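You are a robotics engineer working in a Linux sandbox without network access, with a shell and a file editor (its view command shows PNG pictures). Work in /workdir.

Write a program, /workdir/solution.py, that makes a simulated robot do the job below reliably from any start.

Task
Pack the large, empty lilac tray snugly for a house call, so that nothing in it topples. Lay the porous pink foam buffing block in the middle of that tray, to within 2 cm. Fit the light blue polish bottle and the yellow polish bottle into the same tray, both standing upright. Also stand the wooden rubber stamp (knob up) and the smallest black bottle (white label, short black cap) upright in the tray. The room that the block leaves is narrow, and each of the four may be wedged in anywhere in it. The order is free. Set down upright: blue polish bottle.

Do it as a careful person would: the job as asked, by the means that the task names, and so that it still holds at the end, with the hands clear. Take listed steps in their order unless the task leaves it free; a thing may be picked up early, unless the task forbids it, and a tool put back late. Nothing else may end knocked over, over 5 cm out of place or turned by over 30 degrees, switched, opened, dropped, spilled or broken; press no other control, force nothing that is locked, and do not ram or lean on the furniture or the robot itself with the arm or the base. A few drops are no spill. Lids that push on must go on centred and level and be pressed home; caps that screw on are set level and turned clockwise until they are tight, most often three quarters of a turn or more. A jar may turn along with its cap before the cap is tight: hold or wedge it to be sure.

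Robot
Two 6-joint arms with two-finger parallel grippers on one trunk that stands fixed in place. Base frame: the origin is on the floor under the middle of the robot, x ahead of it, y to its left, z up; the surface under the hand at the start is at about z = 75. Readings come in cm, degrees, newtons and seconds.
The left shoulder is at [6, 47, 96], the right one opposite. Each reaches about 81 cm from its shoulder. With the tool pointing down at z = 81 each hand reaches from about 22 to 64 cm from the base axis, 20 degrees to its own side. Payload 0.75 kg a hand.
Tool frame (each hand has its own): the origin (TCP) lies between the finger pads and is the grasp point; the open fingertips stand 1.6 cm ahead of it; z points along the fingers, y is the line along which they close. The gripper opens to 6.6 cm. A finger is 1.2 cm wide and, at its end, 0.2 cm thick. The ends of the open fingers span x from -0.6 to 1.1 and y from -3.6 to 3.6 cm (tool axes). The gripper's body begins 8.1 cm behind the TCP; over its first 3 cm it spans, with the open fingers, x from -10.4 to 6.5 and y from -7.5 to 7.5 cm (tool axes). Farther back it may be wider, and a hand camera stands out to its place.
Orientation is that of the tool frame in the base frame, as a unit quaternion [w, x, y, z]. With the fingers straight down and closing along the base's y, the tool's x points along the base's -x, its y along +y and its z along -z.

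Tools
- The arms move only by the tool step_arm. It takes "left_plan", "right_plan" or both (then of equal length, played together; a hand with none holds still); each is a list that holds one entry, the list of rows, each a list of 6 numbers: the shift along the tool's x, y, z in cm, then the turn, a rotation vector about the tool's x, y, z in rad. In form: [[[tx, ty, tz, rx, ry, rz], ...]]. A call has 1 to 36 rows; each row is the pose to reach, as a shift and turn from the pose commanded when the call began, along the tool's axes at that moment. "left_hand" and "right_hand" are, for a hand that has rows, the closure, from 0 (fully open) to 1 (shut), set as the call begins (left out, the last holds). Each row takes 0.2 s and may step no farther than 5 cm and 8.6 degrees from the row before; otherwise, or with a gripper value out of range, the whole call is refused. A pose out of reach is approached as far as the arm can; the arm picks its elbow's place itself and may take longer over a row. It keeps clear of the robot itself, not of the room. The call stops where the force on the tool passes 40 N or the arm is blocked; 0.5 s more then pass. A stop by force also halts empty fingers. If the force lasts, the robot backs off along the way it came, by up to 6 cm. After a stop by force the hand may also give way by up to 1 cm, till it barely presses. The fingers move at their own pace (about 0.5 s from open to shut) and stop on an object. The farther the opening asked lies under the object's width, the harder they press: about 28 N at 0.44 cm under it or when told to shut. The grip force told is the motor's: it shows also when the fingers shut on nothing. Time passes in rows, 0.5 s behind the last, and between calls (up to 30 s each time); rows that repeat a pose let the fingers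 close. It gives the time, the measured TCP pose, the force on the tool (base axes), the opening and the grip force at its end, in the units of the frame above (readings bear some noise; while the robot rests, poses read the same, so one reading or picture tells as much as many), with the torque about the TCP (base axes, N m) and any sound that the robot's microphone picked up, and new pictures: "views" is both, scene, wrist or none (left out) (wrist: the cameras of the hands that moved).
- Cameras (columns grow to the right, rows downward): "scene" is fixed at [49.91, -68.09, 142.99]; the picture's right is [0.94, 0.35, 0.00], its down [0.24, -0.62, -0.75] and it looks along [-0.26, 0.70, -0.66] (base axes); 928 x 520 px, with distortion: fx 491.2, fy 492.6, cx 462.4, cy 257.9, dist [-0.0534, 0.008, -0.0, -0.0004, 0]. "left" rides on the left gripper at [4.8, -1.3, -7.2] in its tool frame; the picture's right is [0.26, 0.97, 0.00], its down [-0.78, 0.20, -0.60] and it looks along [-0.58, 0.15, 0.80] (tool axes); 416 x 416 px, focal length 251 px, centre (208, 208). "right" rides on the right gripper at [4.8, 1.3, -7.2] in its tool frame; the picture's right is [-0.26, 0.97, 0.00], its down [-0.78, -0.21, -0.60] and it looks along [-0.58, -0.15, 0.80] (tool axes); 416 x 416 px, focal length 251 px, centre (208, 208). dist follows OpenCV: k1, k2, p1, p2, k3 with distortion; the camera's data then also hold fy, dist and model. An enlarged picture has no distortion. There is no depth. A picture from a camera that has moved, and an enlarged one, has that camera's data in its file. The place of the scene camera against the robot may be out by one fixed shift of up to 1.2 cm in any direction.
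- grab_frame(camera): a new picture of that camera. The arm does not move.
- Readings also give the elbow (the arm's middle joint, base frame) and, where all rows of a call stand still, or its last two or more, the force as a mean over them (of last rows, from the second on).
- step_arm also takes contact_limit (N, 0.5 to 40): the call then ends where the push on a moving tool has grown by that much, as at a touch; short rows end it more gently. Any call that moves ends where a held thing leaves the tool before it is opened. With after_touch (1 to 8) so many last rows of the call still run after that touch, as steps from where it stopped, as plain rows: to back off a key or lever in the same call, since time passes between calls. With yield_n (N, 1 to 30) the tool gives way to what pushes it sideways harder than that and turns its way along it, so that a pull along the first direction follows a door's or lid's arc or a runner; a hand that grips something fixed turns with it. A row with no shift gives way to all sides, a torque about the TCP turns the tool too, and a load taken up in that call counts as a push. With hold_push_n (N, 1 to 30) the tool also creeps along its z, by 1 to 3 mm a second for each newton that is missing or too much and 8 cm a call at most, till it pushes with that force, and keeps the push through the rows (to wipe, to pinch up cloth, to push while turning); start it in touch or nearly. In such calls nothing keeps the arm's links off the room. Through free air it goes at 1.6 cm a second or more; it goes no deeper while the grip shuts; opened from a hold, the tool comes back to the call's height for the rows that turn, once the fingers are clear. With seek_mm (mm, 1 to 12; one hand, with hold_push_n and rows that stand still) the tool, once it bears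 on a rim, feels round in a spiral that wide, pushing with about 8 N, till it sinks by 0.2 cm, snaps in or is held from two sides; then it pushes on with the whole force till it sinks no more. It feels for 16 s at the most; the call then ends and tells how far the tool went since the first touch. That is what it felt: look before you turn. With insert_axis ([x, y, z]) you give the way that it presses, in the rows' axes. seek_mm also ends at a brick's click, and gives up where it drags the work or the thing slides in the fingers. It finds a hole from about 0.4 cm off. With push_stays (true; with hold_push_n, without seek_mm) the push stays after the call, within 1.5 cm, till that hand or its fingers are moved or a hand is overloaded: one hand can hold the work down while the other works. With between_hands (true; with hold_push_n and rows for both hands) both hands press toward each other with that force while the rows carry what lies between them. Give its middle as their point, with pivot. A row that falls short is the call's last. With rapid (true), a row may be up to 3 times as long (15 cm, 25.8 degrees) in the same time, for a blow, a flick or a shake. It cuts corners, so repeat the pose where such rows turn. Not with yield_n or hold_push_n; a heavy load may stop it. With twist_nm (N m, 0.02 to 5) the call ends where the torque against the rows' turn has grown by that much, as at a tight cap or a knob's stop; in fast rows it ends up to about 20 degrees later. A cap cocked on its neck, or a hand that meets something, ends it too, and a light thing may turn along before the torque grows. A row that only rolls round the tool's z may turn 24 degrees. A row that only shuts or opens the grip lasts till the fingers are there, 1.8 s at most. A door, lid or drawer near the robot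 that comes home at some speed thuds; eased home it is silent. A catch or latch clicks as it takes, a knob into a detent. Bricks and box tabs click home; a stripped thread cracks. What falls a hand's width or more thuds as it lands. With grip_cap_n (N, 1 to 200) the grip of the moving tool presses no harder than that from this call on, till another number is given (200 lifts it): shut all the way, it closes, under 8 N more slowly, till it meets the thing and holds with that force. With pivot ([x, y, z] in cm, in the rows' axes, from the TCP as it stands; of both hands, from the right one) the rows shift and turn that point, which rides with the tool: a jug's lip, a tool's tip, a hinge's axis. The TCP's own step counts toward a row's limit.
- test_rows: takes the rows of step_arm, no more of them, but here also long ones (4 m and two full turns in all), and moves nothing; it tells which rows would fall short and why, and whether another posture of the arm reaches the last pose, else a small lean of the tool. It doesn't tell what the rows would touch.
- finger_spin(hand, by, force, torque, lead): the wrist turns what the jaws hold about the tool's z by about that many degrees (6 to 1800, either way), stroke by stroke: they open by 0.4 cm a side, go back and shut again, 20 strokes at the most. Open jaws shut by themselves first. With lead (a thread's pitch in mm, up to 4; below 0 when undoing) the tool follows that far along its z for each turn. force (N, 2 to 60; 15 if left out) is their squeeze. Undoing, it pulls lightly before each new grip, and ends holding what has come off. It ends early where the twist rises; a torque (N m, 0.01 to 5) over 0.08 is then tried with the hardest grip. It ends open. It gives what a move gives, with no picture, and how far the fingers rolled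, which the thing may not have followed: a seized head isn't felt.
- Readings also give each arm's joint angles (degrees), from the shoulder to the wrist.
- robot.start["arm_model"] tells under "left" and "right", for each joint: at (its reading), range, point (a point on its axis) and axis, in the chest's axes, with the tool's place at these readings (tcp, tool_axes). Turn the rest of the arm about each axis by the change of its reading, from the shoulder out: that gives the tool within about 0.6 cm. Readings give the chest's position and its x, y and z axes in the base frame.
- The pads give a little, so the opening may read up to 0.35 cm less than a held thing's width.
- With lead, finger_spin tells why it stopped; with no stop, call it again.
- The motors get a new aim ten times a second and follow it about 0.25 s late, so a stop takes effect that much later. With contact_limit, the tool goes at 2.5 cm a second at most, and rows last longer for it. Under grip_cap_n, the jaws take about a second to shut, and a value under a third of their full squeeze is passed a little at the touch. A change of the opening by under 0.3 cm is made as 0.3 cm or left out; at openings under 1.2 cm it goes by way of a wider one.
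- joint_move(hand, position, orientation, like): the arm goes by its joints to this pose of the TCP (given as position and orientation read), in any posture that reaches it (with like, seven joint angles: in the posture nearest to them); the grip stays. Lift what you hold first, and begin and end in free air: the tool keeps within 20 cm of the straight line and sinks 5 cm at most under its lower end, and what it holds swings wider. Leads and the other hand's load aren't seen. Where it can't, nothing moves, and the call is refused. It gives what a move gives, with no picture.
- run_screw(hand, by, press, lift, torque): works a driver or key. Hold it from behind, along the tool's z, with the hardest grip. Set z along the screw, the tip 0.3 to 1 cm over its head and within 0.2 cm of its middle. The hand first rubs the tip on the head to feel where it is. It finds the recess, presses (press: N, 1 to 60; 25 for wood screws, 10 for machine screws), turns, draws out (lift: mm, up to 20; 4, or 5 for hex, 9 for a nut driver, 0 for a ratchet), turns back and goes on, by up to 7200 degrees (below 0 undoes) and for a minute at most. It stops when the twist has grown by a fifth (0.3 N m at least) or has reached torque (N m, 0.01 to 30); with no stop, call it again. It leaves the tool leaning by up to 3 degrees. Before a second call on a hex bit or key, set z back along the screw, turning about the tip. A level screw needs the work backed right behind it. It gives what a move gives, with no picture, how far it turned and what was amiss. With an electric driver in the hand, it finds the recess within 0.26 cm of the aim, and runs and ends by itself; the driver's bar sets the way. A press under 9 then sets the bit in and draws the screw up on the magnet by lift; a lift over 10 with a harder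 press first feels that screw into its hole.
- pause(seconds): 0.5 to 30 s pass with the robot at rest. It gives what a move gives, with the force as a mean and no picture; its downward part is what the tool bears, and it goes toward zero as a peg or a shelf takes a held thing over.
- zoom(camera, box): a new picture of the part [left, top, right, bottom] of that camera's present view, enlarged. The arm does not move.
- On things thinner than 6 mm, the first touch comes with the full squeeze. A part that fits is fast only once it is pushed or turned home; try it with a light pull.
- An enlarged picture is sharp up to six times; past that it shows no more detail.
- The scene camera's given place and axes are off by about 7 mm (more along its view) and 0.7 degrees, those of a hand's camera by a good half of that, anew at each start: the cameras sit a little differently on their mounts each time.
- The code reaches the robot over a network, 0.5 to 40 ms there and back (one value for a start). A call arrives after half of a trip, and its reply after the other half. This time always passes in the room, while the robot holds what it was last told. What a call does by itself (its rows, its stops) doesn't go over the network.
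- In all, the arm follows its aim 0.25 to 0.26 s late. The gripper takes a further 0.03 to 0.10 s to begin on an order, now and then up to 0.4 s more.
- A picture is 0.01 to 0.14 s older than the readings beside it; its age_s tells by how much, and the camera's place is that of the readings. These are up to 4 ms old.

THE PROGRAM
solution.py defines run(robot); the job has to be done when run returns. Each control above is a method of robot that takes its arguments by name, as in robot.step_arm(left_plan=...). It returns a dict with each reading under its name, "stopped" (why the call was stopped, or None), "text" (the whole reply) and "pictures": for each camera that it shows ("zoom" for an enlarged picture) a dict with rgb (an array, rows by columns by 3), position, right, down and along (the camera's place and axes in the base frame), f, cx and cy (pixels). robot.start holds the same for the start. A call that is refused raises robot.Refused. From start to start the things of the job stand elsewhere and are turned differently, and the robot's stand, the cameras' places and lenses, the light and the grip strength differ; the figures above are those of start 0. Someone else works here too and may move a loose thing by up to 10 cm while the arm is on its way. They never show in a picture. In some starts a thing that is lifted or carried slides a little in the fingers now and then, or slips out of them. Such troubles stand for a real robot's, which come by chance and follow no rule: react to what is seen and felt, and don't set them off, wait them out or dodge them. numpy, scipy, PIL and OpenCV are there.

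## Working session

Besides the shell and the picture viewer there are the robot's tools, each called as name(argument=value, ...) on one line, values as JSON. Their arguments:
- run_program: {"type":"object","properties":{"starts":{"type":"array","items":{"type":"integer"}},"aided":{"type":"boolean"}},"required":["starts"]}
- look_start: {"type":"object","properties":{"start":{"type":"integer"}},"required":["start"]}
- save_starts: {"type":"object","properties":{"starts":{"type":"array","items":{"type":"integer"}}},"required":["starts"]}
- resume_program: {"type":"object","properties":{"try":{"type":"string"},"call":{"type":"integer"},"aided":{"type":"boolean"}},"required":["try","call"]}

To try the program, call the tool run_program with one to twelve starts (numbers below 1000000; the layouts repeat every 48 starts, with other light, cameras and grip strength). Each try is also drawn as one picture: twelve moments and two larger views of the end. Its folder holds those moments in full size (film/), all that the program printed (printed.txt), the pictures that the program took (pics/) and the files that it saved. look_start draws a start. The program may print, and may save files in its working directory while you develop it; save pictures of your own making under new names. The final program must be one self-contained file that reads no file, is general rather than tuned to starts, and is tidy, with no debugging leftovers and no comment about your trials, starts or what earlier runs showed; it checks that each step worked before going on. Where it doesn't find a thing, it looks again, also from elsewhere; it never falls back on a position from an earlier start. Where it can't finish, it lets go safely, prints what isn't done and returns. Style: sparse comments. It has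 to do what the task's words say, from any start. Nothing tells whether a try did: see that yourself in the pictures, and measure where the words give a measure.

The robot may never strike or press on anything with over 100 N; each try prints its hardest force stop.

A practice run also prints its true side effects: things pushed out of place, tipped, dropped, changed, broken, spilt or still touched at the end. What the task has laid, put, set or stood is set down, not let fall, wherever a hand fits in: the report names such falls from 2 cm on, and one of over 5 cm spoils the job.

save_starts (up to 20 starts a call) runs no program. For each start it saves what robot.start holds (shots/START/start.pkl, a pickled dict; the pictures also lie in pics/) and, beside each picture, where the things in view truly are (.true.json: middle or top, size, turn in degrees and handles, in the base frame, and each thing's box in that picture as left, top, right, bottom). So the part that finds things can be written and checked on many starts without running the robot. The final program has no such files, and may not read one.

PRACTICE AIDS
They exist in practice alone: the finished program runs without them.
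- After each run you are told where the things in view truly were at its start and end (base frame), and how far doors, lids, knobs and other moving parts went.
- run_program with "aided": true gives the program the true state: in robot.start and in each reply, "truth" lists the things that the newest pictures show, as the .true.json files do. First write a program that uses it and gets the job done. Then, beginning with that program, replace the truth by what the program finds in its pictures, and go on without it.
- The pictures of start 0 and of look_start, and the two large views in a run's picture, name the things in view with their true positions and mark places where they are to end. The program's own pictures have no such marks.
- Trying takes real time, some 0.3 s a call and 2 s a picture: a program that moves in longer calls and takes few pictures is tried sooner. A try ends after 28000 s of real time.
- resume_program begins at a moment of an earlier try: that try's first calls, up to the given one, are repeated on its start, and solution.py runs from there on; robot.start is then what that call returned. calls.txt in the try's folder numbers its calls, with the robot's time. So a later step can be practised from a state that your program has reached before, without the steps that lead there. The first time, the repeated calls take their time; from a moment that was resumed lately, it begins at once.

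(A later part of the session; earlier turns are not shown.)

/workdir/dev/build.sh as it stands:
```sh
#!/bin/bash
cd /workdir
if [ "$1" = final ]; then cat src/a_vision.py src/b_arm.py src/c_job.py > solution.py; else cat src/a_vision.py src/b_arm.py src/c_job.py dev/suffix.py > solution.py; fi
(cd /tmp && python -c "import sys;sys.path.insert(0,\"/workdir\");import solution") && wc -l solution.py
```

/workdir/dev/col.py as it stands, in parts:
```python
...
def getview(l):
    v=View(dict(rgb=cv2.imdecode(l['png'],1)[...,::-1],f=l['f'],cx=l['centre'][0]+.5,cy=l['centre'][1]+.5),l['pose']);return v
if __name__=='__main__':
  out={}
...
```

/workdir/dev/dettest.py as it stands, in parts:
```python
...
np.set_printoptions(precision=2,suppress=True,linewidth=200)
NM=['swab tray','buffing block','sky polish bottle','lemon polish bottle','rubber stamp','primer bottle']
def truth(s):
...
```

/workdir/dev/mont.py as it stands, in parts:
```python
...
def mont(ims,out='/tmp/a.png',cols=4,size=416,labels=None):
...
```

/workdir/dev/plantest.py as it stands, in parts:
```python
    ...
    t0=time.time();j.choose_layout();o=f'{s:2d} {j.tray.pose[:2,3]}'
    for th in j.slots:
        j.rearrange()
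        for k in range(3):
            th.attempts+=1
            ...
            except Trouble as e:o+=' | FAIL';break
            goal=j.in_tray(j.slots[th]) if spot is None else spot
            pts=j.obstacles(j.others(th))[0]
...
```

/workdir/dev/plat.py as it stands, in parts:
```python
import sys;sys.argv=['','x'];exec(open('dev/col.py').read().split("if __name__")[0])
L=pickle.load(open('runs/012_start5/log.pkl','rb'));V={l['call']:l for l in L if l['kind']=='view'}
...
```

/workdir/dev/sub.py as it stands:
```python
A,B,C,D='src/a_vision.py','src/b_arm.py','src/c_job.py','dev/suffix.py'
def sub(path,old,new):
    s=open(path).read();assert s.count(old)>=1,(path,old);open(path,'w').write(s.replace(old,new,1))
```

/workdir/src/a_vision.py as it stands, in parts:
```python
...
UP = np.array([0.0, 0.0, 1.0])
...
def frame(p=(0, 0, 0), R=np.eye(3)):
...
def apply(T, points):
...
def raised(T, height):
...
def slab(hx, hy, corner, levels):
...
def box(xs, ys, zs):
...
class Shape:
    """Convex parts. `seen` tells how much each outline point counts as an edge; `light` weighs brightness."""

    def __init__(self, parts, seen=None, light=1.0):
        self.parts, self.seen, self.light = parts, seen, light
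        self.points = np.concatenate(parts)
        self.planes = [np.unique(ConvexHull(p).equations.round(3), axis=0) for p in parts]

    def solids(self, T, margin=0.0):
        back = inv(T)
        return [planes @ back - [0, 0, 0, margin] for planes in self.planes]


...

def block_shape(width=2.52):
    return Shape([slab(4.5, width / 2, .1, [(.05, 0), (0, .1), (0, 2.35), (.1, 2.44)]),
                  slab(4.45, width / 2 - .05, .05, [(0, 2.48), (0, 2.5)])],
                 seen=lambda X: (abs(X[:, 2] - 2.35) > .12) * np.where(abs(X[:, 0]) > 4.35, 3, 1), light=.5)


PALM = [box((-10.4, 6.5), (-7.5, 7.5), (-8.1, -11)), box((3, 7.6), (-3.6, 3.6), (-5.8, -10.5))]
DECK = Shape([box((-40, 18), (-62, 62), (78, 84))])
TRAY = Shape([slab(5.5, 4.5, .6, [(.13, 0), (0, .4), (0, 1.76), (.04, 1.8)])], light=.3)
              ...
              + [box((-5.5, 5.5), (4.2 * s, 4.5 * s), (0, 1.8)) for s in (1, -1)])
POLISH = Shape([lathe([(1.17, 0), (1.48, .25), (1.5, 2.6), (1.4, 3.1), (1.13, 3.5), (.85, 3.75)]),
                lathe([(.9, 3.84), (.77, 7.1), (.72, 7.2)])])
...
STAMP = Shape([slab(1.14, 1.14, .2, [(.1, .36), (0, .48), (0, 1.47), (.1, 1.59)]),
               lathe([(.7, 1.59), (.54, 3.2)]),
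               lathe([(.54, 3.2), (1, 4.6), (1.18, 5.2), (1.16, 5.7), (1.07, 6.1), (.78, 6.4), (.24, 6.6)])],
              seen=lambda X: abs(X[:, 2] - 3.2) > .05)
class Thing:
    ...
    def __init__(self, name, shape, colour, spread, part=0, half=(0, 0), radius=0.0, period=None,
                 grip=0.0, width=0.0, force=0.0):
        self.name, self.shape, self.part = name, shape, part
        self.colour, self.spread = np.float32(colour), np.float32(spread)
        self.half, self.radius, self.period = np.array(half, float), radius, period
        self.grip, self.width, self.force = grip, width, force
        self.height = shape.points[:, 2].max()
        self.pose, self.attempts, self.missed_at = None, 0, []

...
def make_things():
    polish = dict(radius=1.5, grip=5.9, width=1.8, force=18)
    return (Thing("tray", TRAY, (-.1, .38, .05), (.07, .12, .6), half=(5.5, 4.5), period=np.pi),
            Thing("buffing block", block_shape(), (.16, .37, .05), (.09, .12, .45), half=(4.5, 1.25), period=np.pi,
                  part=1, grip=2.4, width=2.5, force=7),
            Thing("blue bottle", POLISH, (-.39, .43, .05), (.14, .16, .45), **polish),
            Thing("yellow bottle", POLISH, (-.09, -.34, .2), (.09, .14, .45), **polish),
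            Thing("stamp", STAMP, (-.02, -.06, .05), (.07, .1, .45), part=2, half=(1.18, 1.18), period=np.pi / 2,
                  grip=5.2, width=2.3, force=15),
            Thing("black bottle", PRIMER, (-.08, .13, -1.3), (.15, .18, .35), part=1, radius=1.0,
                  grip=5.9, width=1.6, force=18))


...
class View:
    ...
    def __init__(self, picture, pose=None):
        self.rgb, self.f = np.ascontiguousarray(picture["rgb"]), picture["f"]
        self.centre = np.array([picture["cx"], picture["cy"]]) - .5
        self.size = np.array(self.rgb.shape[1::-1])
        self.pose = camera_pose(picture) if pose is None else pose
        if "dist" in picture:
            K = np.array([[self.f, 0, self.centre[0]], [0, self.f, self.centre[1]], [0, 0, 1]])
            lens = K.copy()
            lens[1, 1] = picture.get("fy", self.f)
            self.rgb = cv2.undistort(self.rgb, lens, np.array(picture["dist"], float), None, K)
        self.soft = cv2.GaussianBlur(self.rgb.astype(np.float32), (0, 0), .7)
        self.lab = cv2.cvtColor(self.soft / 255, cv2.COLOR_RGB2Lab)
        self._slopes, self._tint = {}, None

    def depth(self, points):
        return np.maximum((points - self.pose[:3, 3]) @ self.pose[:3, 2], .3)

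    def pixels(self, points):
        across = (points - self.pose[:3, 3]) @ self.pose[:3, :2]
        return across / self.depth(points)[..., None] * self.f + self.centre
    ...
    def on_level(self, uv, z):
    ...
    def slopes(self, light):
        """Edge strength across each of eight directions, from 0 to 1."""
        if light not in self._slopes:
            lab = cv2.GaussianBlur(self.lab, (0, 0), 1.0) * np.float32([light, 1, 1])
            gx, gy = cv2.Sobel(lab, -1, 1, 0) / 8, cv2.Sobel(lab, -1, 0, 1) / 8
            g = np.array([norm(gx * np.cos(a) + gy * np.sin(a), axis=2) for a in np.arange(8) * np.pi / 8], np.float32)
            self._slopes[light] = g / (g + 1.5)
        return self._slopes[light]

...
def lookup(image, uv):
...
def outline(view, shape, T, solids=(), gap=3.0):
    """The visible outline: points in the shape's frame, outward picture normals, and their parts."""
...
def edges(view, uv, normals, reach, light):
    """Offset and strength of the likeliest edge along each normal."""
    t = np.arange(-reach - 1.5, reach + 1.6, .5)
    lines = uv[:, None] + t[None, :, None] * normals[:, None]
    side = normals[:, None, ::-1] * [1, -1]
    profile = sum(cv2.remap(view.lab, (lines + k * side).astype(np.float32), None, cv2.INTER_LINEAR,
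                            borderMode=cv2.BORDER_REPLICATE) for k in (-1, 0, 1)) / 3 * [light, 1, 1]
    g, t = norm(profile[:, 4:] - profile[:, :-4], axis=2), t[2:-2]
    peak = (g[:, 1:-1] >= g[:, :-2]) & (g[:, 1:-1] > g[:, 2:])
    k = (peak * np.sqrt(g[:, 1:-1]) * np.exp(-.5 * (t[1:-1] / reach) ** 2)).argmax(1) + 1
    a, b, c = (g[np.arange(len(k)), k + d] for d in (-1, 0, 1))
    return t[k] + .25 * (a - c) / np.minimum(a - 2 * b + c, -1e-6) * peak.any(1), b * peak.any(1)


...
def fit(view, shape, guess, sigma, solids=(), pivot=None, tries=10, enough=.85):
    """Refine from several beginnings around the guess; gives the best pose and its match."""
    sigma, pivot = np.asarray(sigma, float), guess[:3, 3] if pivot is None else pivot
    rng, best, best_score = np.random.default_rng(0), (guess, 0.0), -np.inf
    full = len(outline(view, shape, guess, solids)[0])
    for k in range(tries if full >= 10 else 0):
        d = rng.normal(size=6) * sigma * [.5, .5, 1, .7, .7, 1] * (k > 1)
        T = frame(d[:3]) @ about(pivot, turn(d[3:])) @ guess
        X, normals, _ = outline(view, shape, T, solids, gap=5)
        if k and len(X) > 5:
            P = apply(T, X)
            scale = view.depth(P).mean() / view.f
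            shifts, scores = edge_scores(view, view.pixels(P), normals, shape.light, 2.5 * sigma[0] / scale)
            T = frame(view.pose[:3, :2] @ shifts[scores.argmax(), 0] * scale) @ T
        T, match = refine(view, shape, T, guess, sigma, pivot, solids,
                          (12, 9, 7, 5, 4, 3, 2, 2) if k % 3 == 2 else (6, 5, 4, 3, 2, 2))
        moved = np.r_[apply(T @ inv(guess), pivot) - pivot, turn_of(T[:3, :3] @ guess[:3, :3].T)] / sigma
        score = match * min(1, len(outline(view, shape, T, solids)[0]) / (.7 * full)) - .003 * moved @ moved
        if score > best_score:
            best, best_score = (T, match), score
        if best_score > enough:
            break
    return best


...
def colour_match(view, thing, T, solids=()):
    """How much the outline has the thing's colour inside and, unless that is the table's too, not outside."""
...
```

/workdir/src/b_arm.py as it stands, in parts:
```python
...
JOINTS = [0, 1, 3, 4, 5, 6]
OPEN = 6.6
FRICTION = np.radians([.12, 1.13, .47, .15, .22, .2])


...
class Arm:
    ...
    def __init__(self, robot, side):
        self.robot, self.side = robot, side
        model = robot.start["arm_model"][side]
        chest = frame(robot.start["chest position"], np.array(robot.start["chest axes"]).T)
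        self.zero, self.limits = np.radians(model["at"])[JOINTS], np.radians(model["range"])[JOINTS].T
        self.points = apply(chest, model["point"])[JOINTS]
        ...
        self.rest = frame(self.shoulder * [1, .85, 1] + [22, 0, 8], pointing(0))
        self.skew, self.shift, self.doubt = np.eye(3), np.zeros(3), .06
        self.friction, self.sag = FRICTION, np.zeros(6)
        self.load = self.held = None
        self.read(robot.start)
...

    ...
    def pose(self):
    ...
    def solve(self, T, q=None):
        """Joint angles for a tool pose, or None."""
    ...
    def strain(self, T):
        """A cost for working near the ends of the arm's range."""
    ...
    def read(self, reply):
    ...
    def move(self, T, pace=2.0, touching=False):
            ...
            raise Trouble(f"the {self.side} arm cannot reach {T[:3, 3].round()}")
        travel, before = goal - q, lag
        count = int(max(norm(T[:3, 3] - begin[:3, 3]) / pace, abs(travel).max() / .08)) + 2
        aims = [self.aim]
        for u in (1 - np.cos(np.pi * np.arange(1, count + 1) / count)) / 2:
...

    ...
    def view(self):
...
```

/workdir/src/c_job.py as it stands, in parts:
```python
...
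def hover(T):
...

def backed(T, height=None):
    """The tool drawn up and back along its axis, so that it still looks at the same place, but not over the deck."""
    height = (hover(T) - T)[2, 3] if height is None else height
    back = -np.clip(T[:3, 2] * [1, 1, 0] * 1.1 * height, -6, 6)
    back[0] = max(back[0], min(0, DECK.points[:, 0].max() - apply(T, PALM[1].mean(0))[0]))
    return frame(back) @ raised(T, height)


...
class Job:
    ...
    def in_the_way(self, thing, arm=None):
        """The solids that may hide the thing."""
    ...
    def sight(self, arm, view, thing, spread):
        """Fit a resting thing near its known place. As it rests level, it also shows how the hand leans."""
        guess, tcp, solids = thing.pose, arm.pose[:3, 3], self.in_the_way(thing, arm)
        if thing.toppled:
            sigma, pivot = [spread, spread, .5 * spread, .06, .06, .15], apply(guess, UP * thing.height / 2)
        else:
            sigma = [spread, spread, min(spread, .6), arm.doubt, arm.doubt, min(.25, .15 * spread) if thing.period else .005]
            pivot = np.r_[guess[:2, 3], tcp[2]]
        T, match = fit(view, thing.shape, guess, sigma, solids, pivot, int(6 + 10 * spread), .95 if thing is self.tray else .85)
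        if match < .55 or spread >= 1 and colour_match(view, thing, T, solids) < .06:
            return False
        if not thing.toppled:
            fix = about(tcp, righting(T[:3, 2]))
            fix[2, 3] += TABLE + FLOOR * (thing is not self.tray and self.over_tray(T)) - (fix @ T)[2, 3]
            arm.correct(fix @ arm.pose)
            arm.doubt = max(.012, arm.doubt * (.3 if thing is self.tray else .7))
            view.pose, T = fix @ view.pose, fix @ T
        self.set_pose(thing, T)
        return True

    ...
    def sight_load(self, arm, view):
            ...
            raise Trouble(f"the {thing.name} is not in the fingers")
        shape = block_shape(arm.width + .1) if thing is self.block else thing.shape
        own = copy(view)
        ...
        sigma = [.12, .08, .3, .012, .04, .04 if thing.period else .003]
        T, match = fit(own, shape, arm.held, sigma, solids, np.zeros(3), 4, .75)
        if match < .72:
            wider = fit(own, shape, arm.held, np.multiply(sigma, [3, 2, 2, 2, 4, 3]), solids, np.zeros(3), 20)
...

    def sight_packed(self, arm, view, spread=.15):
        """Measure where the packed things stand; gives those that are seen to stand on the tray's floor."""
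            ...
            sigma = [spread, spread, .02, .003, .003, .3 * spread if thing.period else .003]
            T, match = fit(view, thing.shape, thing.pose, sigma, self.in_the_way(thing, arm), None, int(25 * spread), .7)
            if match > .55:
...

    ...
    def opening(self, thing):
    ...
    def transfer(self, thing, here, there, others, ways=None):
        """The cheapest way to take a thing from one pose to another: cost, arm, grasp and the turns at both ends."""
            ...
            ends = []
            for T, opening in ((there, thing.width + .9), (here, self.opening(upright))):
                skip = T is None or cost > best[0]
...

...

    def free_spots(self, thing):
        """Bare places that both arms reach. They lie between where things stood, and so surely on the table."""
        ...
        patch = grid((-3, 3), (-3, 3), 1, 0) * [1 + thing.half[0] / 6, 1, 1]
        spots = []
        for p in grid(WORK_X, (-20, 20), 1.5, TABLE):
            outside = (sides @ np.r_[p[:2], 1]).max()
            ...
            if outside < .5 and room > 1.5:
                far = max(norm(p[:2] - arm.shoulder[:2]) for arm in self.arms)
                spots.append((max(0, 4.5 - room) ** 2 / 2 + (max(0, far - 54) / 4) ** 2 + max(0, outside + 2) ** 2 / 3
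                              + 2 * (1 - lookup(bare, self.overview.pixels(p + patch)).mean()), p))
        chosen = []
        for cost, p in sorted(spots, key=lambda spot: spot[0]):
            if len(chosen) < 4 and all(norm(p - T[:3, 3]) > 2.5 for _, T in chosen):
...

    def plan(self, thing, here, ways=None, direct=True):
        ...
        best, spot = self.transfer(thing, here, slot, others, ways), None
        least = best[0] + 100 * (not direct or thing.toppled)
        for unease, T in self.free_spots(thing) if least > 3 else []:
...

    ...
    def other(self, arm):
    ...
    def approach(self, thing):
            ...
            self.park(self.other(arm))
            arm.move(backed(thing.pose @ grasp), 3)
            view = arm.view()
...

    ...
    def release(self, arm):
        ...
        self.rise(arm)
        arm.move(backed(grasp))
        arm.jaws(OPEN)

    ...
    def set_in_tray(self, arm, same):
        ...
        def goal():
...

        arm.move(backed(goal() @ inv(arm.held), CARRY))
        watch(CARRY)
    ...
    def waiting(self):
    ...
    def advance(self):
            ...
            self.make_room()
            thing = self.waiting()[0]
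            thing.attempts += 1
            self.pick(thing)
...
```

View /tmp/a.png

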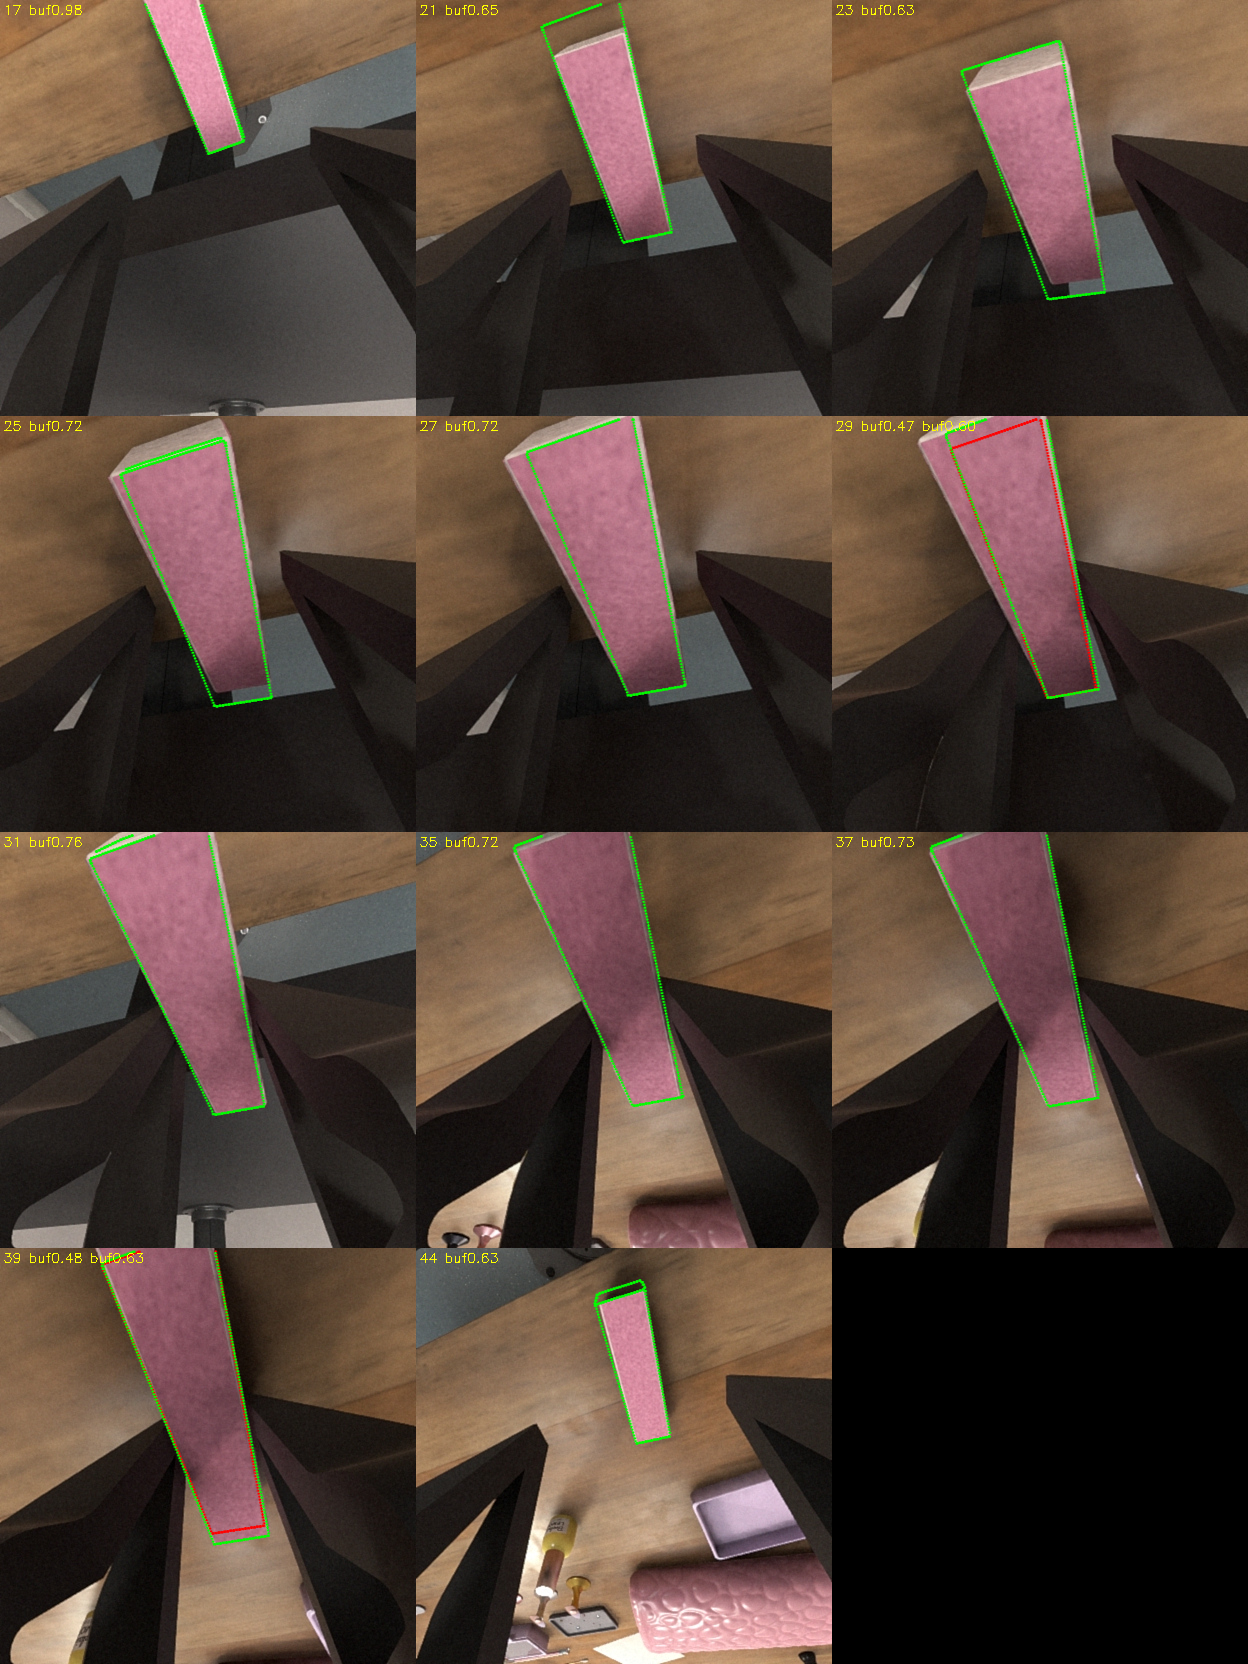

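```bash
cd /workdir && cat > dev/blk.py <<'E'
import sys;sys.argv=['','x'];exec(open('dev/col.py').read().split("if __name__")[0])
sys.path.insert(0,'dev');from mont import mont
ims=[];lab=[]
for d,k in (('012_start0',2),('012_start3',1),('012_start4',6),('013_start7',2),('013_start8',9),('013_start11',2)):
    L=pickle.load(open(f'runs/{d}/log.pkl','rb'));V={l['call']:l for l in L if l['kind']=='view'}
    F=[l for l in L if l['kind']=='fit' and l['name']=='buffing block' and l['by']!='detect']
    v=getview(V[F[k]['call']]);ims.append(v.rgb);lab.append(d)
    a=v.lab[...,1]/(v.lab[...,0]+16)*300+40
    ims.append(np.repeat(np.clip(a,0,255).astype(np.uint8)[...,None],3,2));lab.append('a')
mont(ims,cols=4,size=315,labels=lab)
E
python dev/blk.py; grep -h DONE runs/01[23]*/trace.txt | sed 's/array//g' | awk 'NR%4==1' | cut -c19-100 | head -30
```

```text
skew [([ 0.5, -0.9,  0. ]), ([-0.4, -1.9,  0. ])] shift [-0.14 -0.12] real 115s
skew [([ 0.8, -1. ,  0. ]), ([-1.4, -0.4,  0. ])] shift [-0.19 -0.21] real 437s
skew [([-0.5,  2.6, -0. ]), ([-0.2,  0.1, -0. ])] shift [-0.15 -0.19] real 212s
skew [([-0.3,  2.9,  0. ]), ([-0.5,  0.3, -0. ])] shift [-0.23  0.01] real 442s
skew [([ 0.6,  0.6, -0. ]), ([-1. , -0.1, -0. ])] shift [-0.04 -0.1 ] real 330s
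skew [([-1.1,  1.4,  0. ]), ([ 1.2, -0.1, -0. ])] shift [0.14 0.21] real 87s
skew [([-0.6,  1.7,  0. ]), ([-1.2, -0.6, -0. ])] shift [ 0.03 -0.09] real 315s
skew [([-0.6,  2.7, -0. ]), ([ 1.1, -1.9, -0. ])] shift [-0.01  0.29] real 116s
skew [([-0.9,  2.8, -0. ]), ([ 0.9, -1.9,  0. ])] shift [0.46 0.23] real 381s
skew [([-2.4,  3.5,  0. ]), ([-1.8, -3.1,  0.2])] shift [ 0.13 -0.76] real 438s
skew [([-2.4,  2.4, -0. ]), ([-2.6, -4.5, -0. ])] shift [ 0.08 -0.41] real 224s
skew [([-2.1,  2.8,  0. ]), ([-1.1, -4.8, -0.1])] shift [ 0.07 -0.29] real 448s
skew [([-1.3, -2.3,  0. ]), ([2.8, 0.2, 0. ])] shift [0.08 0.34] real 350s
skew [([-1.8,  3.2,  0. ]), ([-1.5, -1.7, -0. ])] shift [ 0.76 -0.29] real 254s
skew [([1.2, 0.7, 0. ]), ([ 1.9, -4.9, -0. ])] shift [-0.19 -0.89] real 221s
skew [([ 1.1,  1.2, -0. ]), ([ 2.3, -2.6, -0.1])] shift [-0.23  0.76] real 1468s
skew [([0.9, 0.7, 0. ]), ([-1.8,  0.1, -0. ])] shift [-0.16 -0.29] real 297s
skew [([-0.4,  0.8,  0. ]), ([-2.4, -1.3, -0. ])] shift [-0.02 -0.4 ] real 253s
skew [([ 1.7, -2.1, -0. ]), ([-0.5, -1.7, -0. ])] shift [-0.74 -0.19] real 205s
skew [([ 2.1, -1.6, -0. ]), ([-0.8, -1.5,  0. ])] shift [-0.2  -0.05] real 433s
skew [([-0., -0., -0.]), ([-0.8, -2. ,  0. ])] shift [-0.07 -0.1 ] real 355s
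```

View /tmp/a.png

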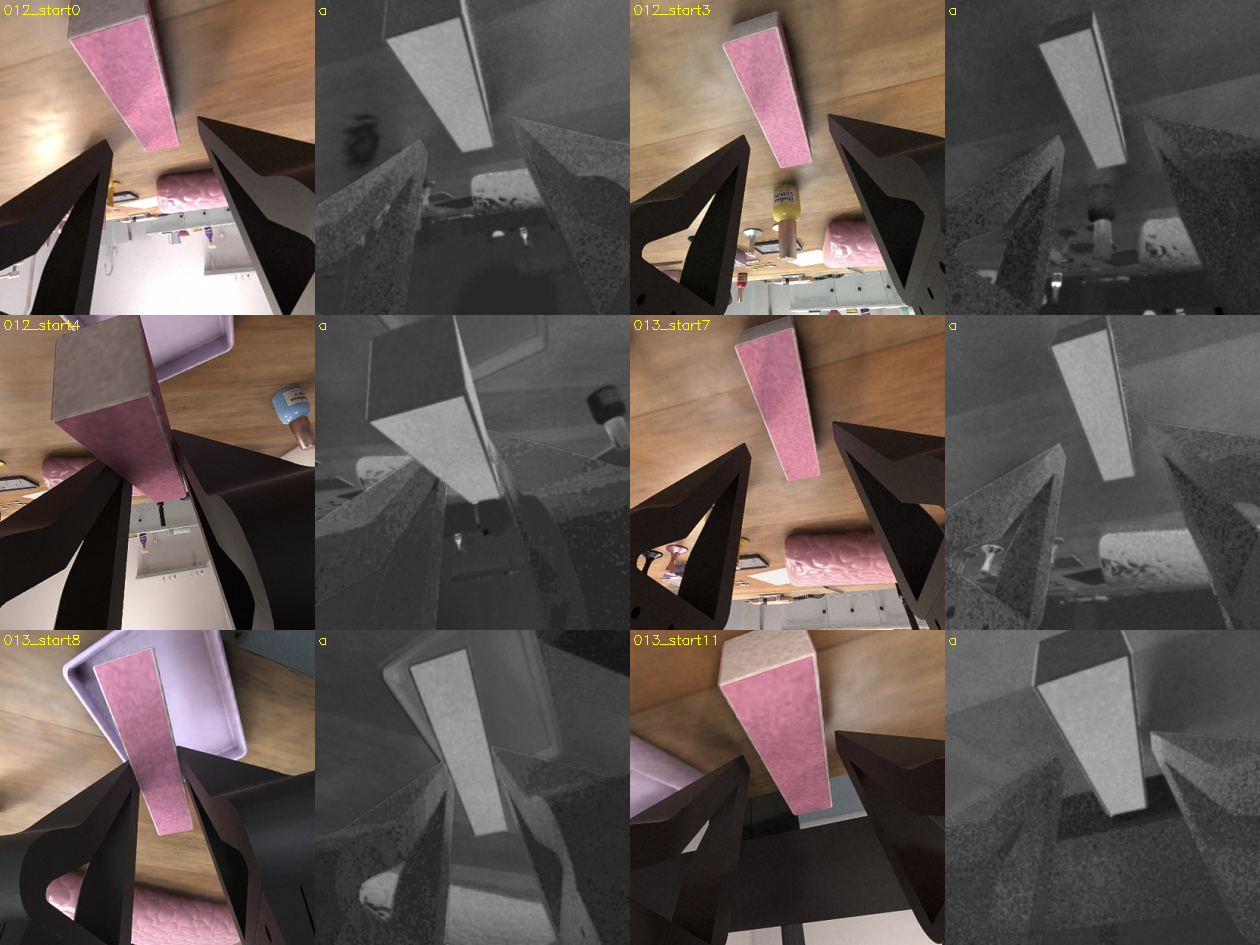

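```bash
cd /workdir && cp -r src src_013 && python - <<'E'
exec(open('dev/sub.py').read())
sub(A,'''    """Convex parts. `seen` tells how much each outline point counts as an edge; `light` weighs brightness."""
''','''    """Convex parts. `seen` tells how much each outline point counts as an edge.

    `light` weighs brightness against hue in an edge; None means that the edges are where pink ends.
    """
''')
sub(A,'''def block_shape(width=2.52):
    return Shape([slab(4.5, width / 2, .1, [(.05, 0), (0, .1), (0, 2.35), (.1, 2.44)]),
                  slab(4.45, width / 2 - .05, .05, [(0, 2.48), (0, 2.5)])],
                 seen=lambda X: (abs(X[:, 2] - 2.35) > .12) * np.where(abs(X[:, 0]) > 4.35, 3, 1), light=.5)
''','''def block_face(width=2.52):
    return Shape([box((-4.45, 4.45), (.05 - width / 2, width / 2 - .05), (2.49, 2.5))],
                 seen=lambda X: np.where(abs(X[:, 0]) > 4.44, 3, 1), light=None)
''')
sub(A,'''POLISH = Shape(''','''BLOCK = Shape([slab(4.5, 1.26, .1, [(.05, 0), (0, .1), (0, 2.35), (.1, 2.44)]), slab(4.45, 1.21, .05, [(0, 2.48), (0, 2.5)])],
              seen=lambda X: (abs(X[:, 2] - 2.35) > .12) * np.where(abs(X[:, 0]) > 4.35, 3, 1), light=.5)
POLISH = Shape(''')
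sub(A,'"buffing block", block_shape(),','"buffing block", BLOCK,')
sub(A,'''        self.height = shape.points''','''        self.closeup = block_face() if shape is BLOCK else shape
        self.height = shape.points''')
sub(A,'''        self._slopes, self._tint = {}, None
''','''        self._slopes, self._tint = {}, None

    def channels(self, light):
        if light is None:
            return self.lab[..., 1:2] / (self.lab[..., :1] + 20) * np.float32([50, 0, 0])
        return self.lab * np.float32([light, 1, 1])
''')
sub(A,"lab = cv2.GaussianBlur(self.lab, (0, 0), 1.0) * np.float32([light, 1, 1])","lab = cv2.GaussianBlur(self.channels(light), (0, 0), 1.0)")
sub(A,'''    side = normals[:, None, ::-1] * [1, -1]
    profile = sum(cv2.remap(view.lab, (lines + k * side).astype(np.float32), None, cv2.INTER_LINEAR,
                            borderMode=cv2.BORDER_REPLICATE) for k in (-1, 0, 1)) / 3 * [light, 1, 1]
    g, t = norm(profile[:, 4:] - profile[:, :-4], axis=2), t[2:-2]
''','''    side, image = normals[:, None, ::-1] * [1, -1], view.channels(light)
    profile = sum(cv2.remap(image, (lines + k * side).astype(np.float32), None, cv2.INTER_LINEAR,
                            borderMode=cv2.BORDER_REPLICATE) for k in (-1, 0, 1)) / 3
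    fall, t = profile[:, :-4] - profile[:, 4:], t[2:-2]
    g = np.maximum(fall[..., 0] - .7, 0) if light is None else norm(fall, axis=2)
''')
sub(A,"(12, 9, 7, 5, 4, 3, 2, 2) if k % 3 == 2 else (6, 5, 4, 3, 2, 2))","(14, 10, 7, 5, 4, 3, 2, 2) if k % 3 == 2 or shape.light is None else (6, 5, 4, 3, 2, 2))")
E
cat > dev/face.py <<'E'
import sys;sys.argv=['','x'];exec(open('dev/col.py').read().split("if __name__")[0])
def face(hx,hy,z=2.5):return Shape([box((-hx,hx),(-hy,hy),(z-.01,z))],seen=lambda X:np.where(abs(X[:,0])>hx-.01,3,1),light=None)
res=[]
for d in sorted(glob.glob('runs/01[23]*')):
    L=pickle.load(open(d+'/log.pkl','rb'));V={l['call']:l for l in L if l['kind']=='view'}
    F=[l for l in L if l['kind']=='fit' and l['name']=='buffing block' and l['by']=='sight_packed']
    for l in F[:2]:
        v=getview(V[l['call']]);v.pose=l['pose'];hx,hy=4.45,1.21;T=l['T']
        for it in range(3):
            S=face(hx,hy);T,m=fit(v,S,T,[.2,.2,.001,1e-4,1e-4,.05],l['solids'],None,3)
            X,n,_=outline(v,S,T,l['solids']);P=apply(T,X);uv=v.pixels(P);off,st=edges(v,uv,n,3,None)
            Q=np.array([apply(inv(T),v.on_level(u,T[2,3]+2.5)) for u in uv+off[:,None]*n])
            e=abs(X[:,0])>hx-.01;ok=st>2
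            g=lambda k,s,sel:np.median(s*Q[sel&ok&(s*X[:,k]>0),k]) if (sel&ok&(s*X[:,k]>0)).sum()>2 else np.nan
            a,b=(g(0,1,e)+g(0,-1,e))/2,(g(1,1,~e)+g(1,-1,~e))/2
            hx,hy=a if a==a else hx,b if b==b else hy
        res.append([a,b,m,l['match'],np.median(st)])
res=np.array(res);print(np.nanpercentile(res,[5,25,50,75,95],axis=0).T)
E
python dev/face.py
```

```text
[[4.46 4.48 4.5  4.51 4.53]
 [1.08 1.09 1.11 1.11 1.12]
 [0.74 0.86 0.91 0.96 0.98]
 [0.69 0.78 0.83 0.85 0.87]
 [3.87 4.71 5.8  6.36 6.71]]
```

```bash
cd /workdir && cat > dev/face2.py <<'E'
import sys;sys.argv=['','x'];exec(open('dev/col.py').read().split("if __name__")[0])
def face(hx,hy,z=2.5):return Shape([box((-hx,hx),(-hy,hy),(z-.01,z))],seen=lambda X:np.where(abs(X[:,0])>hx-.01,3,1),light=None)
for d in sorted(glob.glob('runs/01[23]*')):
    L=pickle.load(open(d+'/log.pkl','rb'));V={l['call']:l for l in L if l['kind']=='view'};S={l['call']:l['r'] for l in L if l['kind']=='step'}
    F=[l for l in L if l['kind']=='fit' and l['name']=='buffing block' and l['by']=='sight_load']
    last=None;seen=0
    for l in F:
        if l['call']==last:continue
        last=l['call'];seen+=1
        if seen not in(1,4):continue
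        r=S[max(c for c in S if c<l['call'])];w=min(r['left_width'],r['right_width'])
        v=getview(V[l['call']]);v.pose=l['pose'];o=[]
        for hy in np.arange(.84,1.15,.03):
            T,m=fit(v,face(4.5,hy),l['T'],[.4,.2,.6,.012,.1,.05],l['solids'],np.zeros(3),2)
            X=outline(v,face(4.5,hy),T,l['solids'])[0]
            o.append((m,hy,apply(T,[0,0,2.5]),np.degrees(np.arcsin(T[2,0])),((X[:,0]>4.49).sum(),(X[:,0]<-4.49).sum())))
        b=max(o,key=lambda x:x[0]);print(d[5:],l['call'],w,f'{b[0]:.2f} hy {b[1]:.2f}',b[2],f'{b[3]:.1f}',*b[4],'| old',f"{l['match']:.2f}",apply(l['T'],[0,0,2.5]),f"{np.degrees(np.arcsin(l['T'][2,0])):.1f}",''.join(str(int(x[0]*10-.01)) for x in o))
E
python dev/face2.py
```

```text
012_start0 26 2.16 0.97 hy 0.96 [ 0.12  0.04 -0.27] 32.0 39 108 | old 0.84 [ 0.08  0.01 -0.16] 31.2 88999998888
012_start0 32 2.16 0.97 hy 0.99 [ 0.06  0.   -0.13] 31.8 42 111 | old 0.78 [ 0.08  0.   -0.15] 31.4 88999999998
012_start1 23 2.09 0.97 hy 0.96 [ 0.31 -0.01 -0.17] 12.3 36 78 | old 0.96 [ 0.35 -0.03 -0.18] 12.0 88999988888
012_start1 29 2.09 0.92 hy 0.93 [ 0.34 -0.04 -0.29] 13.4 36 78 | old 0.91 [ 0.34 -0.03 -0.17] 11.8 88899888888
012_start2 36 2.11 0.96 hy 0.99 [ 0.3  -0.01  0.15] 0.9 42 75 | old 0.77 [0.35 0.05 0.08] 0.6 77889998887
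012_start2 42 2.11 0.84 hy 0.99 [0.29 0.   0.2 ] 0.6 45 75 | old 0.83 [0.34 0.06 0.33] 0.5 66688887666
012_start3 24 2.11 0.96 hy 0.96 [-0.07  0.   -0.35] 12.4 42 81 | old 0.86 [-0.04  0.01 -0.32] 11.8 88999988888
012_start3 31 2.11 0.99 hy 0.96 [-0.06 -0.   -0.35] 12.4 39 81 | old 0.84 [-0.04  0.   -0.32] 11.6 88899998888
012_start4 24 2.03 0.97 hy 0.90 [-0.17  0.05 -0.53] 33.8 39 129 | old 0.84 [-0.21 -0.   -0.42] 33.1 99999989888
012_start4 30 2.02 0.92 hy 0.93 [-0.22  0.01 -0.43] 33.4 39 129 | old 0.78 [-0.21  0.01 -0.44] 33.1 88999888887
012_start5 65 2.09 0.93 hy 0.96 [ 0.72  0.01 -0.54] 10.8 42 102 | old 0.65 [ 0.47 -0.09 -0.16] 8.8 67789668877
012_start5 72 2.09 0.98 hy 0.96 [ 0.7   0.01 -0.53] 9.8 45 99 | old 0.93 [ 0.75  0.03 -0.51] 9.6 78899988997
013_start11 26 2.1 0.97 hy 0.96 [ 0.17  0.03 -0.09] 22.5 39 102 | old 0.87 [ 0.19  0.03 -0.06] 21.9 88899998888
013_start11 32 2.1 0.98 hy 0.96 [ 0.15  0.03 -0.11] 22.0 39 102 | old 0.85 [ 0.19  0.04 -0.05] 21.8 88999998888
013_start12 23 2.06 0.99 hy 0.96 [ 0.22 -0.   -0.16] 1.4 39 72 | old 0.81 [ 0.27  0.06 -0.19] 0.7 88899988888
013_start12 29 2.06 0.86 hy 0.90 [ 0.25  0.06 -0.58] 1.6 39 72 | old 0.84 [ 0.27  0.03 -0.2 ] 0.7 88888777766
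013_start13 29 2.08 0.93 hy 0.96 [ 0.22 -0.   -0.56] 10.2 48 72 | old 0.47 [ 0.09 -0.06  0.44] -1.4 67789987877
013_start13 37 2.08 0.98 hy 0.96 [ 0.28 -0.   -0.08] 8.1 45 51 | old 0.73 [ 0.41  0.06 -0.06] 6.3 77899988787
013_start6 23 2.16 0.98 hy 0.99 [ 0.05  0.02 -0.31] 23.2 45 114 | old 0.77 [ 0.1  -0.04 -0.21] 21.6 88889999888
013_start6 29 2.16 0.87 hy 0.96 [ 0.08  0.05 -0.41] 23.8 42 114 | old 0.82 [ 0.07  0.02 -0.28] 22.6 77888887777
013_start7 26 2.1 0.99 hy 0.96 [-0.   -0.01 -0.4 ] 12.7 39 87 | old 0.72 [ 0.04  0.02 -0.43] 12.3 88999988888
013_start7 32 2.1 0.99 hy 0.96 [-0.   -0.01 -0.39] 12.8 39 87 | old 0.88 [ 0.03 -0.01 -0.4 ] 12.2 88899988888
013_start8 23 2.12 0.99 hy 0.99 [0.33 0.   0.04] 0.3 45 84 | old 0.78 [ 0.38  0.02 -0.05] 0.4 77889998888
013_start8 29 2.12 0.98 hy 0.99 [0.33 0.   0.05] 0.0 45 84 | old 0.92 [0.38 0.05 0.05] -1.0 77889988888
013_start9 26 2.06 0.98 hy 0.93 [ 0.39  0.03 -0.24] 32.4 36 111 | old 0.78 [ 0.39  0.   -0.17] 31.7 89999999988
013_start9 33 2.06 0.98 hy 0.93 [ 0.48  0.03 -0.11] 30.2 36 105 | old 0.85 [ 0.48  0.01 -0.02] 29.3 89999988888
```

```bash
cd /workdir && python - <<'E'
exec(open('dev/sub.py').read())
sub(A,'''    return Shape([box((-4.45, 4.45), (.05 - width / 2, width / 2 - .05), (2.49, 2.5))],
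                 seen=lambda X: np.where(abs(X[:, 0]) > 4.44, 3, 1), light=None)''',
'''    """The block's pink top; it narrows in a grip."""
    return Shape([box((-4.5, 4.5), (-.44 * width, .44 * width), (2.49, 2.5))],
                 seen=lambda X: np.where(abs(X[:, 0]) > 4.49, 3, 1), light=None)''')
sub(A,"slab(4.45, 1.21, .05, [(0, 2.48), (0, 2.5)])","slab(4.48, 1.15, .05, [(0, 2.48), (0, 2.5)])")
sub(A,'''        self.closeup = block_face() if shape is BLOCK else shape
''','''        self.closeup = block_face() if shape is BLOCK else shape
        self.good = .7 if shape is STAMP else .85 if shape in (BLOCK, TRAY) else .78
''')
sub(B,'''        travel, before = goal - q, lag
''','''        travel, before = goal - q, lag
        self.doubt = min(DOUBT, self.doubt + .03 * abs(travel).max())
''')
sub(B,"np.zeros(3), .06","np.zeros(3), DOUBT")
sub(B,"OPEN = 6.6\n","OPEN = 6.6\nDOUBT = .06\n")
sub(C,'''        guess, tcp, solids = thing.pose, arm.pose[:3, 3], self.in_the_way(thing, arm)
        if thing.toppled:
            sigma, pivot = [spread, spread, .5 * spread, .06, .06, .15], apply(guess, UP * thing.height / 2)
        else:
            sigma = [spread, spread, min(spread, .6), arm.doubt, arm.doubt, min(.25, .15 * spread) if thing.period else .005]
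            pivot = np.r_[guess[:2, 3], tcp[2]]
        T, match = fit(view, thing.shape, guess, sigma, solids, pivot, int(6 + 10 * spread), .95 if thing is self.tray else .85)
        if match < .55 or spread >= 1 and colour_match(view, thing, T, solids) < .06:
            return False
''','''        guess, tcp, solids = thing.pose, arm.pose[:3, 3], self.in_the_way(thing, arm)
        pivot = apply(guess, UP * thing.height / 2) if thing.toppled else np.r_[guess[:2, 3], tcp[2]]

        def attempt(shift, lean):
            yaw = .15 if thing.toppled else min(.25, .15 * shift) if thing.period else .005
            return fit(view, thing.closeup, guess, [shift, shift, min(shift, .7), lean, lean, yaw], solids, pivot,
                       int(6 + 10 * shift), thing.good + .08)

        T, match = attempt(spread, DOUBT if thing.toppled else arm.doubt)
        if match < thing.good:
            wider = attempt(spread + .6, 1.3 * DOUBT)
            T, match = wider if wider[1] > match + .1 else (T, match)
        if match < thing.good - .2 or spread >= 1 and colour_match(view, thing, T, solids) < .06:
            arm.doubt = DOUBT
            return False
''')
sub(C,"arm.doubt = max(.012, arm.doubt * (.3 if thing is self.tray else .7))","arm.doubt = max(.012, arm.doubt * (1 if match < thing.good else .3 if thing is self.tray else .6))")
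sub(C,"shape = block_shape(arm.width + .1) if thing is self.block else thing.shape","shape = block_face(arm.width + .08) if thing is self.block else thing.shape")
sub(C,"""np.zeros(3), 4, .75)
        if match < .72:""","""np.zeros(3), 4, thing.good)
        if match < thing.good - .06:""")
sub(C,"T, match = fit(view, thing.shape, thing.pose, sigma, self.in_the_way(thing, arm), None, int(25 * spread), .7)",
"T, match = fit(view, thing.closeup, thing.pose, sigma, self.in_the_way(thing, arm), None, int(25 * spread), thing.good)")
sub(C,'''def backed(T, height=None):
    """The tool drawn up and back along its axis, so that it still looks at the same place, but not over the deck."""
    height = (hover(T) - T)[2, 3] if height is None else height
    back = -np.clip(T[:3, 2] * [1, 1, 0] * 1.1 * height, -6, 6)
    back[0] = max(back[0], min(0, DECK.points[:, 0].max() - apply(T, PALM[1].mean(0))[0]))
    return frame(back) @ raised(T, height)
''','''def backed(arm, T, height=None):
    """The tool drawn up and back, so that its camera still sees the same place, but not over the deck."""
    height = (hover(T) - T)[2, 3] if height is None else height
    back = np.clip((T[:3, 0] * (0 if arm.load else 2.5) - T[:3, 2] * 1.1 * height) * [1, 1, 0], -6, 6)
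    back[0] = max(back[0], min(0, DECK.points[:, 0].max() - (T @ arm.mount)[0, 3]))
    poses = [frame(back * share) @ raised(T, height) for share in (1, .6, .3, 0)]
    return next((P for P in poses if arm.strain(P) < 9 and arm.solve(P) is not None), poses[-1])
''')
sub(C,"backed(thing.pose @ grasp)","backed(arm, thing.pose @ grasp)")
sub(C,"backed(grasp)","backed(arm, grasp)")
sub(C,"backed(goal() @","backed(arm, goal() @")
sub(C,'''            for T, opening in ((there, thing.width + .9), (here, self.opening(upright))):''','''            for T, opening in ((there, thing.width + .9), (here, self.opening(upright))):''')
sub(C,'''    def free_spots(self, thing):''','''    def first_to_move(self, thing):
        """The thing itself, or a loose neighbour that leaves the hand no room to take it."""
        def cost(without):
            others = {other: T for other, T in self.others(thing).items() if other is not without}
            return min(99, self.transfer(thing, thing.pose, None, others)[0])

        near = [other for other in self.waiting() if other is not thing and other.pose is not None
                and thing.pose is not None and norm((other.pose - thing.pose)[:3, 3]) < 10]
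        return min([thing, *near], key=lambda other: cost(other) + 5 * (other is not thing)) if near else thing

    def free_spots(self, thing):''')
sub(C,'''                far = max(norm(p[:2] - arm.shoulder[:2]) for arm in self.arms)
                spots.append((max(0, 4.5 - room) ** 2 / 2 + (max(0, far - 54) / 4) ** 2 + max(0, outside + 2) ** 2 / 3
                              + 2 * (1 - lookup(bare, self.overview.pixels(p + patch)).mean()), p))
''','''                far = max(norm(p[:2] - arm.shoulder[:2]) for arm in self.arms)
                cost = max(0, 4.5 - room) ** 2 / 2 + (max(0, far - 54) / 4) ** 2 + max(0, outside + 2) ** 2 / 3
                cost += sum(max(0, 9 - norm(p - T[:3, 3])) ** 2 for other, T in self.others(thing).items() if other in earlier)
                spots.append((cost + 2 * (1 - lookup(bare, self.overview.pixels(p + patch)).mean()), p))
''')
sub(C,'''        spots = []
''','''        earlier = [other for other in self.waiting() if self.items.index(other) < self.items.index(thing)]
        spots = []
''')
sub(C,"least = best[0] + 100 * (not direct or thing.toppled)","least = best[0] + 100 * (not direct or thing.toppled or thing is not self.block and self.block in self.waiting())")
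sub(C,"thing = self.waiting()[0]\n","thing = self.first_to_move(self.waiting()[0])\n")
E
dev/build.sh; sed -i 's/for th in j.slots:/while j.waiting():\n        th=j.first_to_move(j.waiting()[0])/; s/for k in range(3):/for k in range(1):/' dev/plantest.py; export OMP_NUM_THREADS=1; python dev/plantest.py 10 30 0 5 8 16 20 13
```

```text
1342 solution.py
10 [36.7  9.6] |yel r* t12 r48 c2.4 |buf l t32 r57 c-0.4 |blu l t0 r47 c2.6 |yel l t12 r49 c1.2 |sta r* t12 r50 c1.5 |sta l t12 r50 c0.9 |bla l t0 r48 c1.5 5s
30 [30.7 -3.8] |buf r t0 r51 c0.1 |blu l t22 r51 c2.1 |yel r t0 r50 c0.9 |sta r t0 r46 c1.0 |bla l t12 r49 c1.0 3s
 0 [29.3 10.2] |buf r t22 r54 c0.4 |blu l t0 r45 c1.2 |yel r* t12 r47 c2.1 |yel l t12 r51 c0.9 |sta r* t12 r47 c1.9 |sta l t12 r51 c0.9 |bla l t0 r47 c1.8 5s
 5 [30.8  3.9] |buf r t12 r55 c0.4 |blu l t0 r49 c2.6 |yel r t32 r51 c0.7 |sta r t22 r54 c0.3 |bla l t0 r49 c1.0 4s
 8 [26.1 -8.2] |buf r t0 r44 c0.7 |blu l t22 r53 c0.5 |yel r t0 r48 c1.0 |sta r t0 r42 c0.7 |bla l* t12 r50 c2.0 |bla r t22 r49 c1.3 4s
16 [30.6 -5.6] |buf r t22 r41 c0.6 |blu l t22 r49 c1.3 |yel r t12 r49 c1.2 |sta r t0 r46 c0.9 |bla l t32 r53 c0.5 3s
20 [26.1  5.6] |buf r t0 r56 c0.5 |blu l t0 r49 c1.5 |yel r t12 r51 c1.3 |sta r* t12 r48 c1.0 |sta l t12 r52 c1.0 |bla l t0 r43 c1.0 5s
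13 [44.   6.1] |buf r* t12 r50 c1.4 |buf l t22 r50 c0.7 |blu l t12 r51 c2.1 |yel r t32 r52 c1.1 |sta r* t12 r49 c2.4 |sta l t12 r50 c0.9 |bla l t22 r48 c1.0 4s
```

```bash
cd /workdir && cat > /tmp/t.py <<'E'
import sys;sys.argv=['',"10"]
s=open('dev/plantest.py').read().replace("            goal=j.in_tray","            print(th.name,spot if spot is None else spot[:2,3],[(round(c,1),T[:2,3]) for c,T in j.free_spots(th)],j.transfer(th,th.pose,None,j.others(th))[0])\n            goal=j.in_tray")
exec(s)
E
python /tmp/t.py
```

```text
yellow bottle [29.5 -0.5] [(np.float64(0.5), array([26.5, -0.5])), (np.float64(0.5), array([29.5, -0.5])), (np.float64(0.6), array([26.5,  2.5])), (np.float64(0.8), array([25. , -3.5]))] 0.0006236393292006313
buffing block None [(np.float64(2.4), array([25., -8.])), (np.float64(3.6), array([28. , -9.5])), (np.float64(4.1), array([37., -2.])), (np.float64(4.1), array([ 25., -11.]))] 0.08681912798179425
blue bottle None [(np.float64(1.1), array([25. , -6.5])), (np.float64(1.2), array([37. , -0.5])), (np.float64(1.8), array([25. ,  5.5])), (np.float64(2.5), array([25. , -9.5]))] 0.000872407261857176
yellow bottle None [(np.float64(0.3), array([34. , -0.5])), (np.float64(0.5), array([31. , -0.5])), (np.float64(0.5), array([26.5, -0.5])), (np.float64(0.5), array([26.5, -3.5]))] 0.17582328719573717
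stamp [31.  -0.5] [(np.float64(0.4), array([34. , -0.5])), (np.float64(0.4), array([31. , -0.5])), (np.float64(0.4), array([26.5, -0.5])), (np.float64(0.5), array([26.5,  2.5]))] 0.317039314883266
stamp None [(np.float64(0.4), array([34. , -0.5])), (np.float64(0.4), array([31. , -0.5])), (np.float64(0.4), array([26.5, -0.5])), (np.float64(0.5), array([26.5,  2.5]))] 0.17556743994155902
black bottle None [(np.float64(0.3), array([34. , -0.5])), (np.float64(0.5), array([31. , -0.5])), (np.float64(0.5), array([26.5, -0.5])), (np.float64(0.5), array([26.5, -3.5]))] 0.0009228677910790902
10 [36.7  9.6] |yel r* t12 r48 c2.4 |buf l t32 r57 c-0.4 |blu l t0 r47 c2.6 |yel l t12 r49 c1.2 |sta r* t12 r50 c1.5 |sta l t12 r50 c0.9 |bla l t0 r48 c1.5 5s
```

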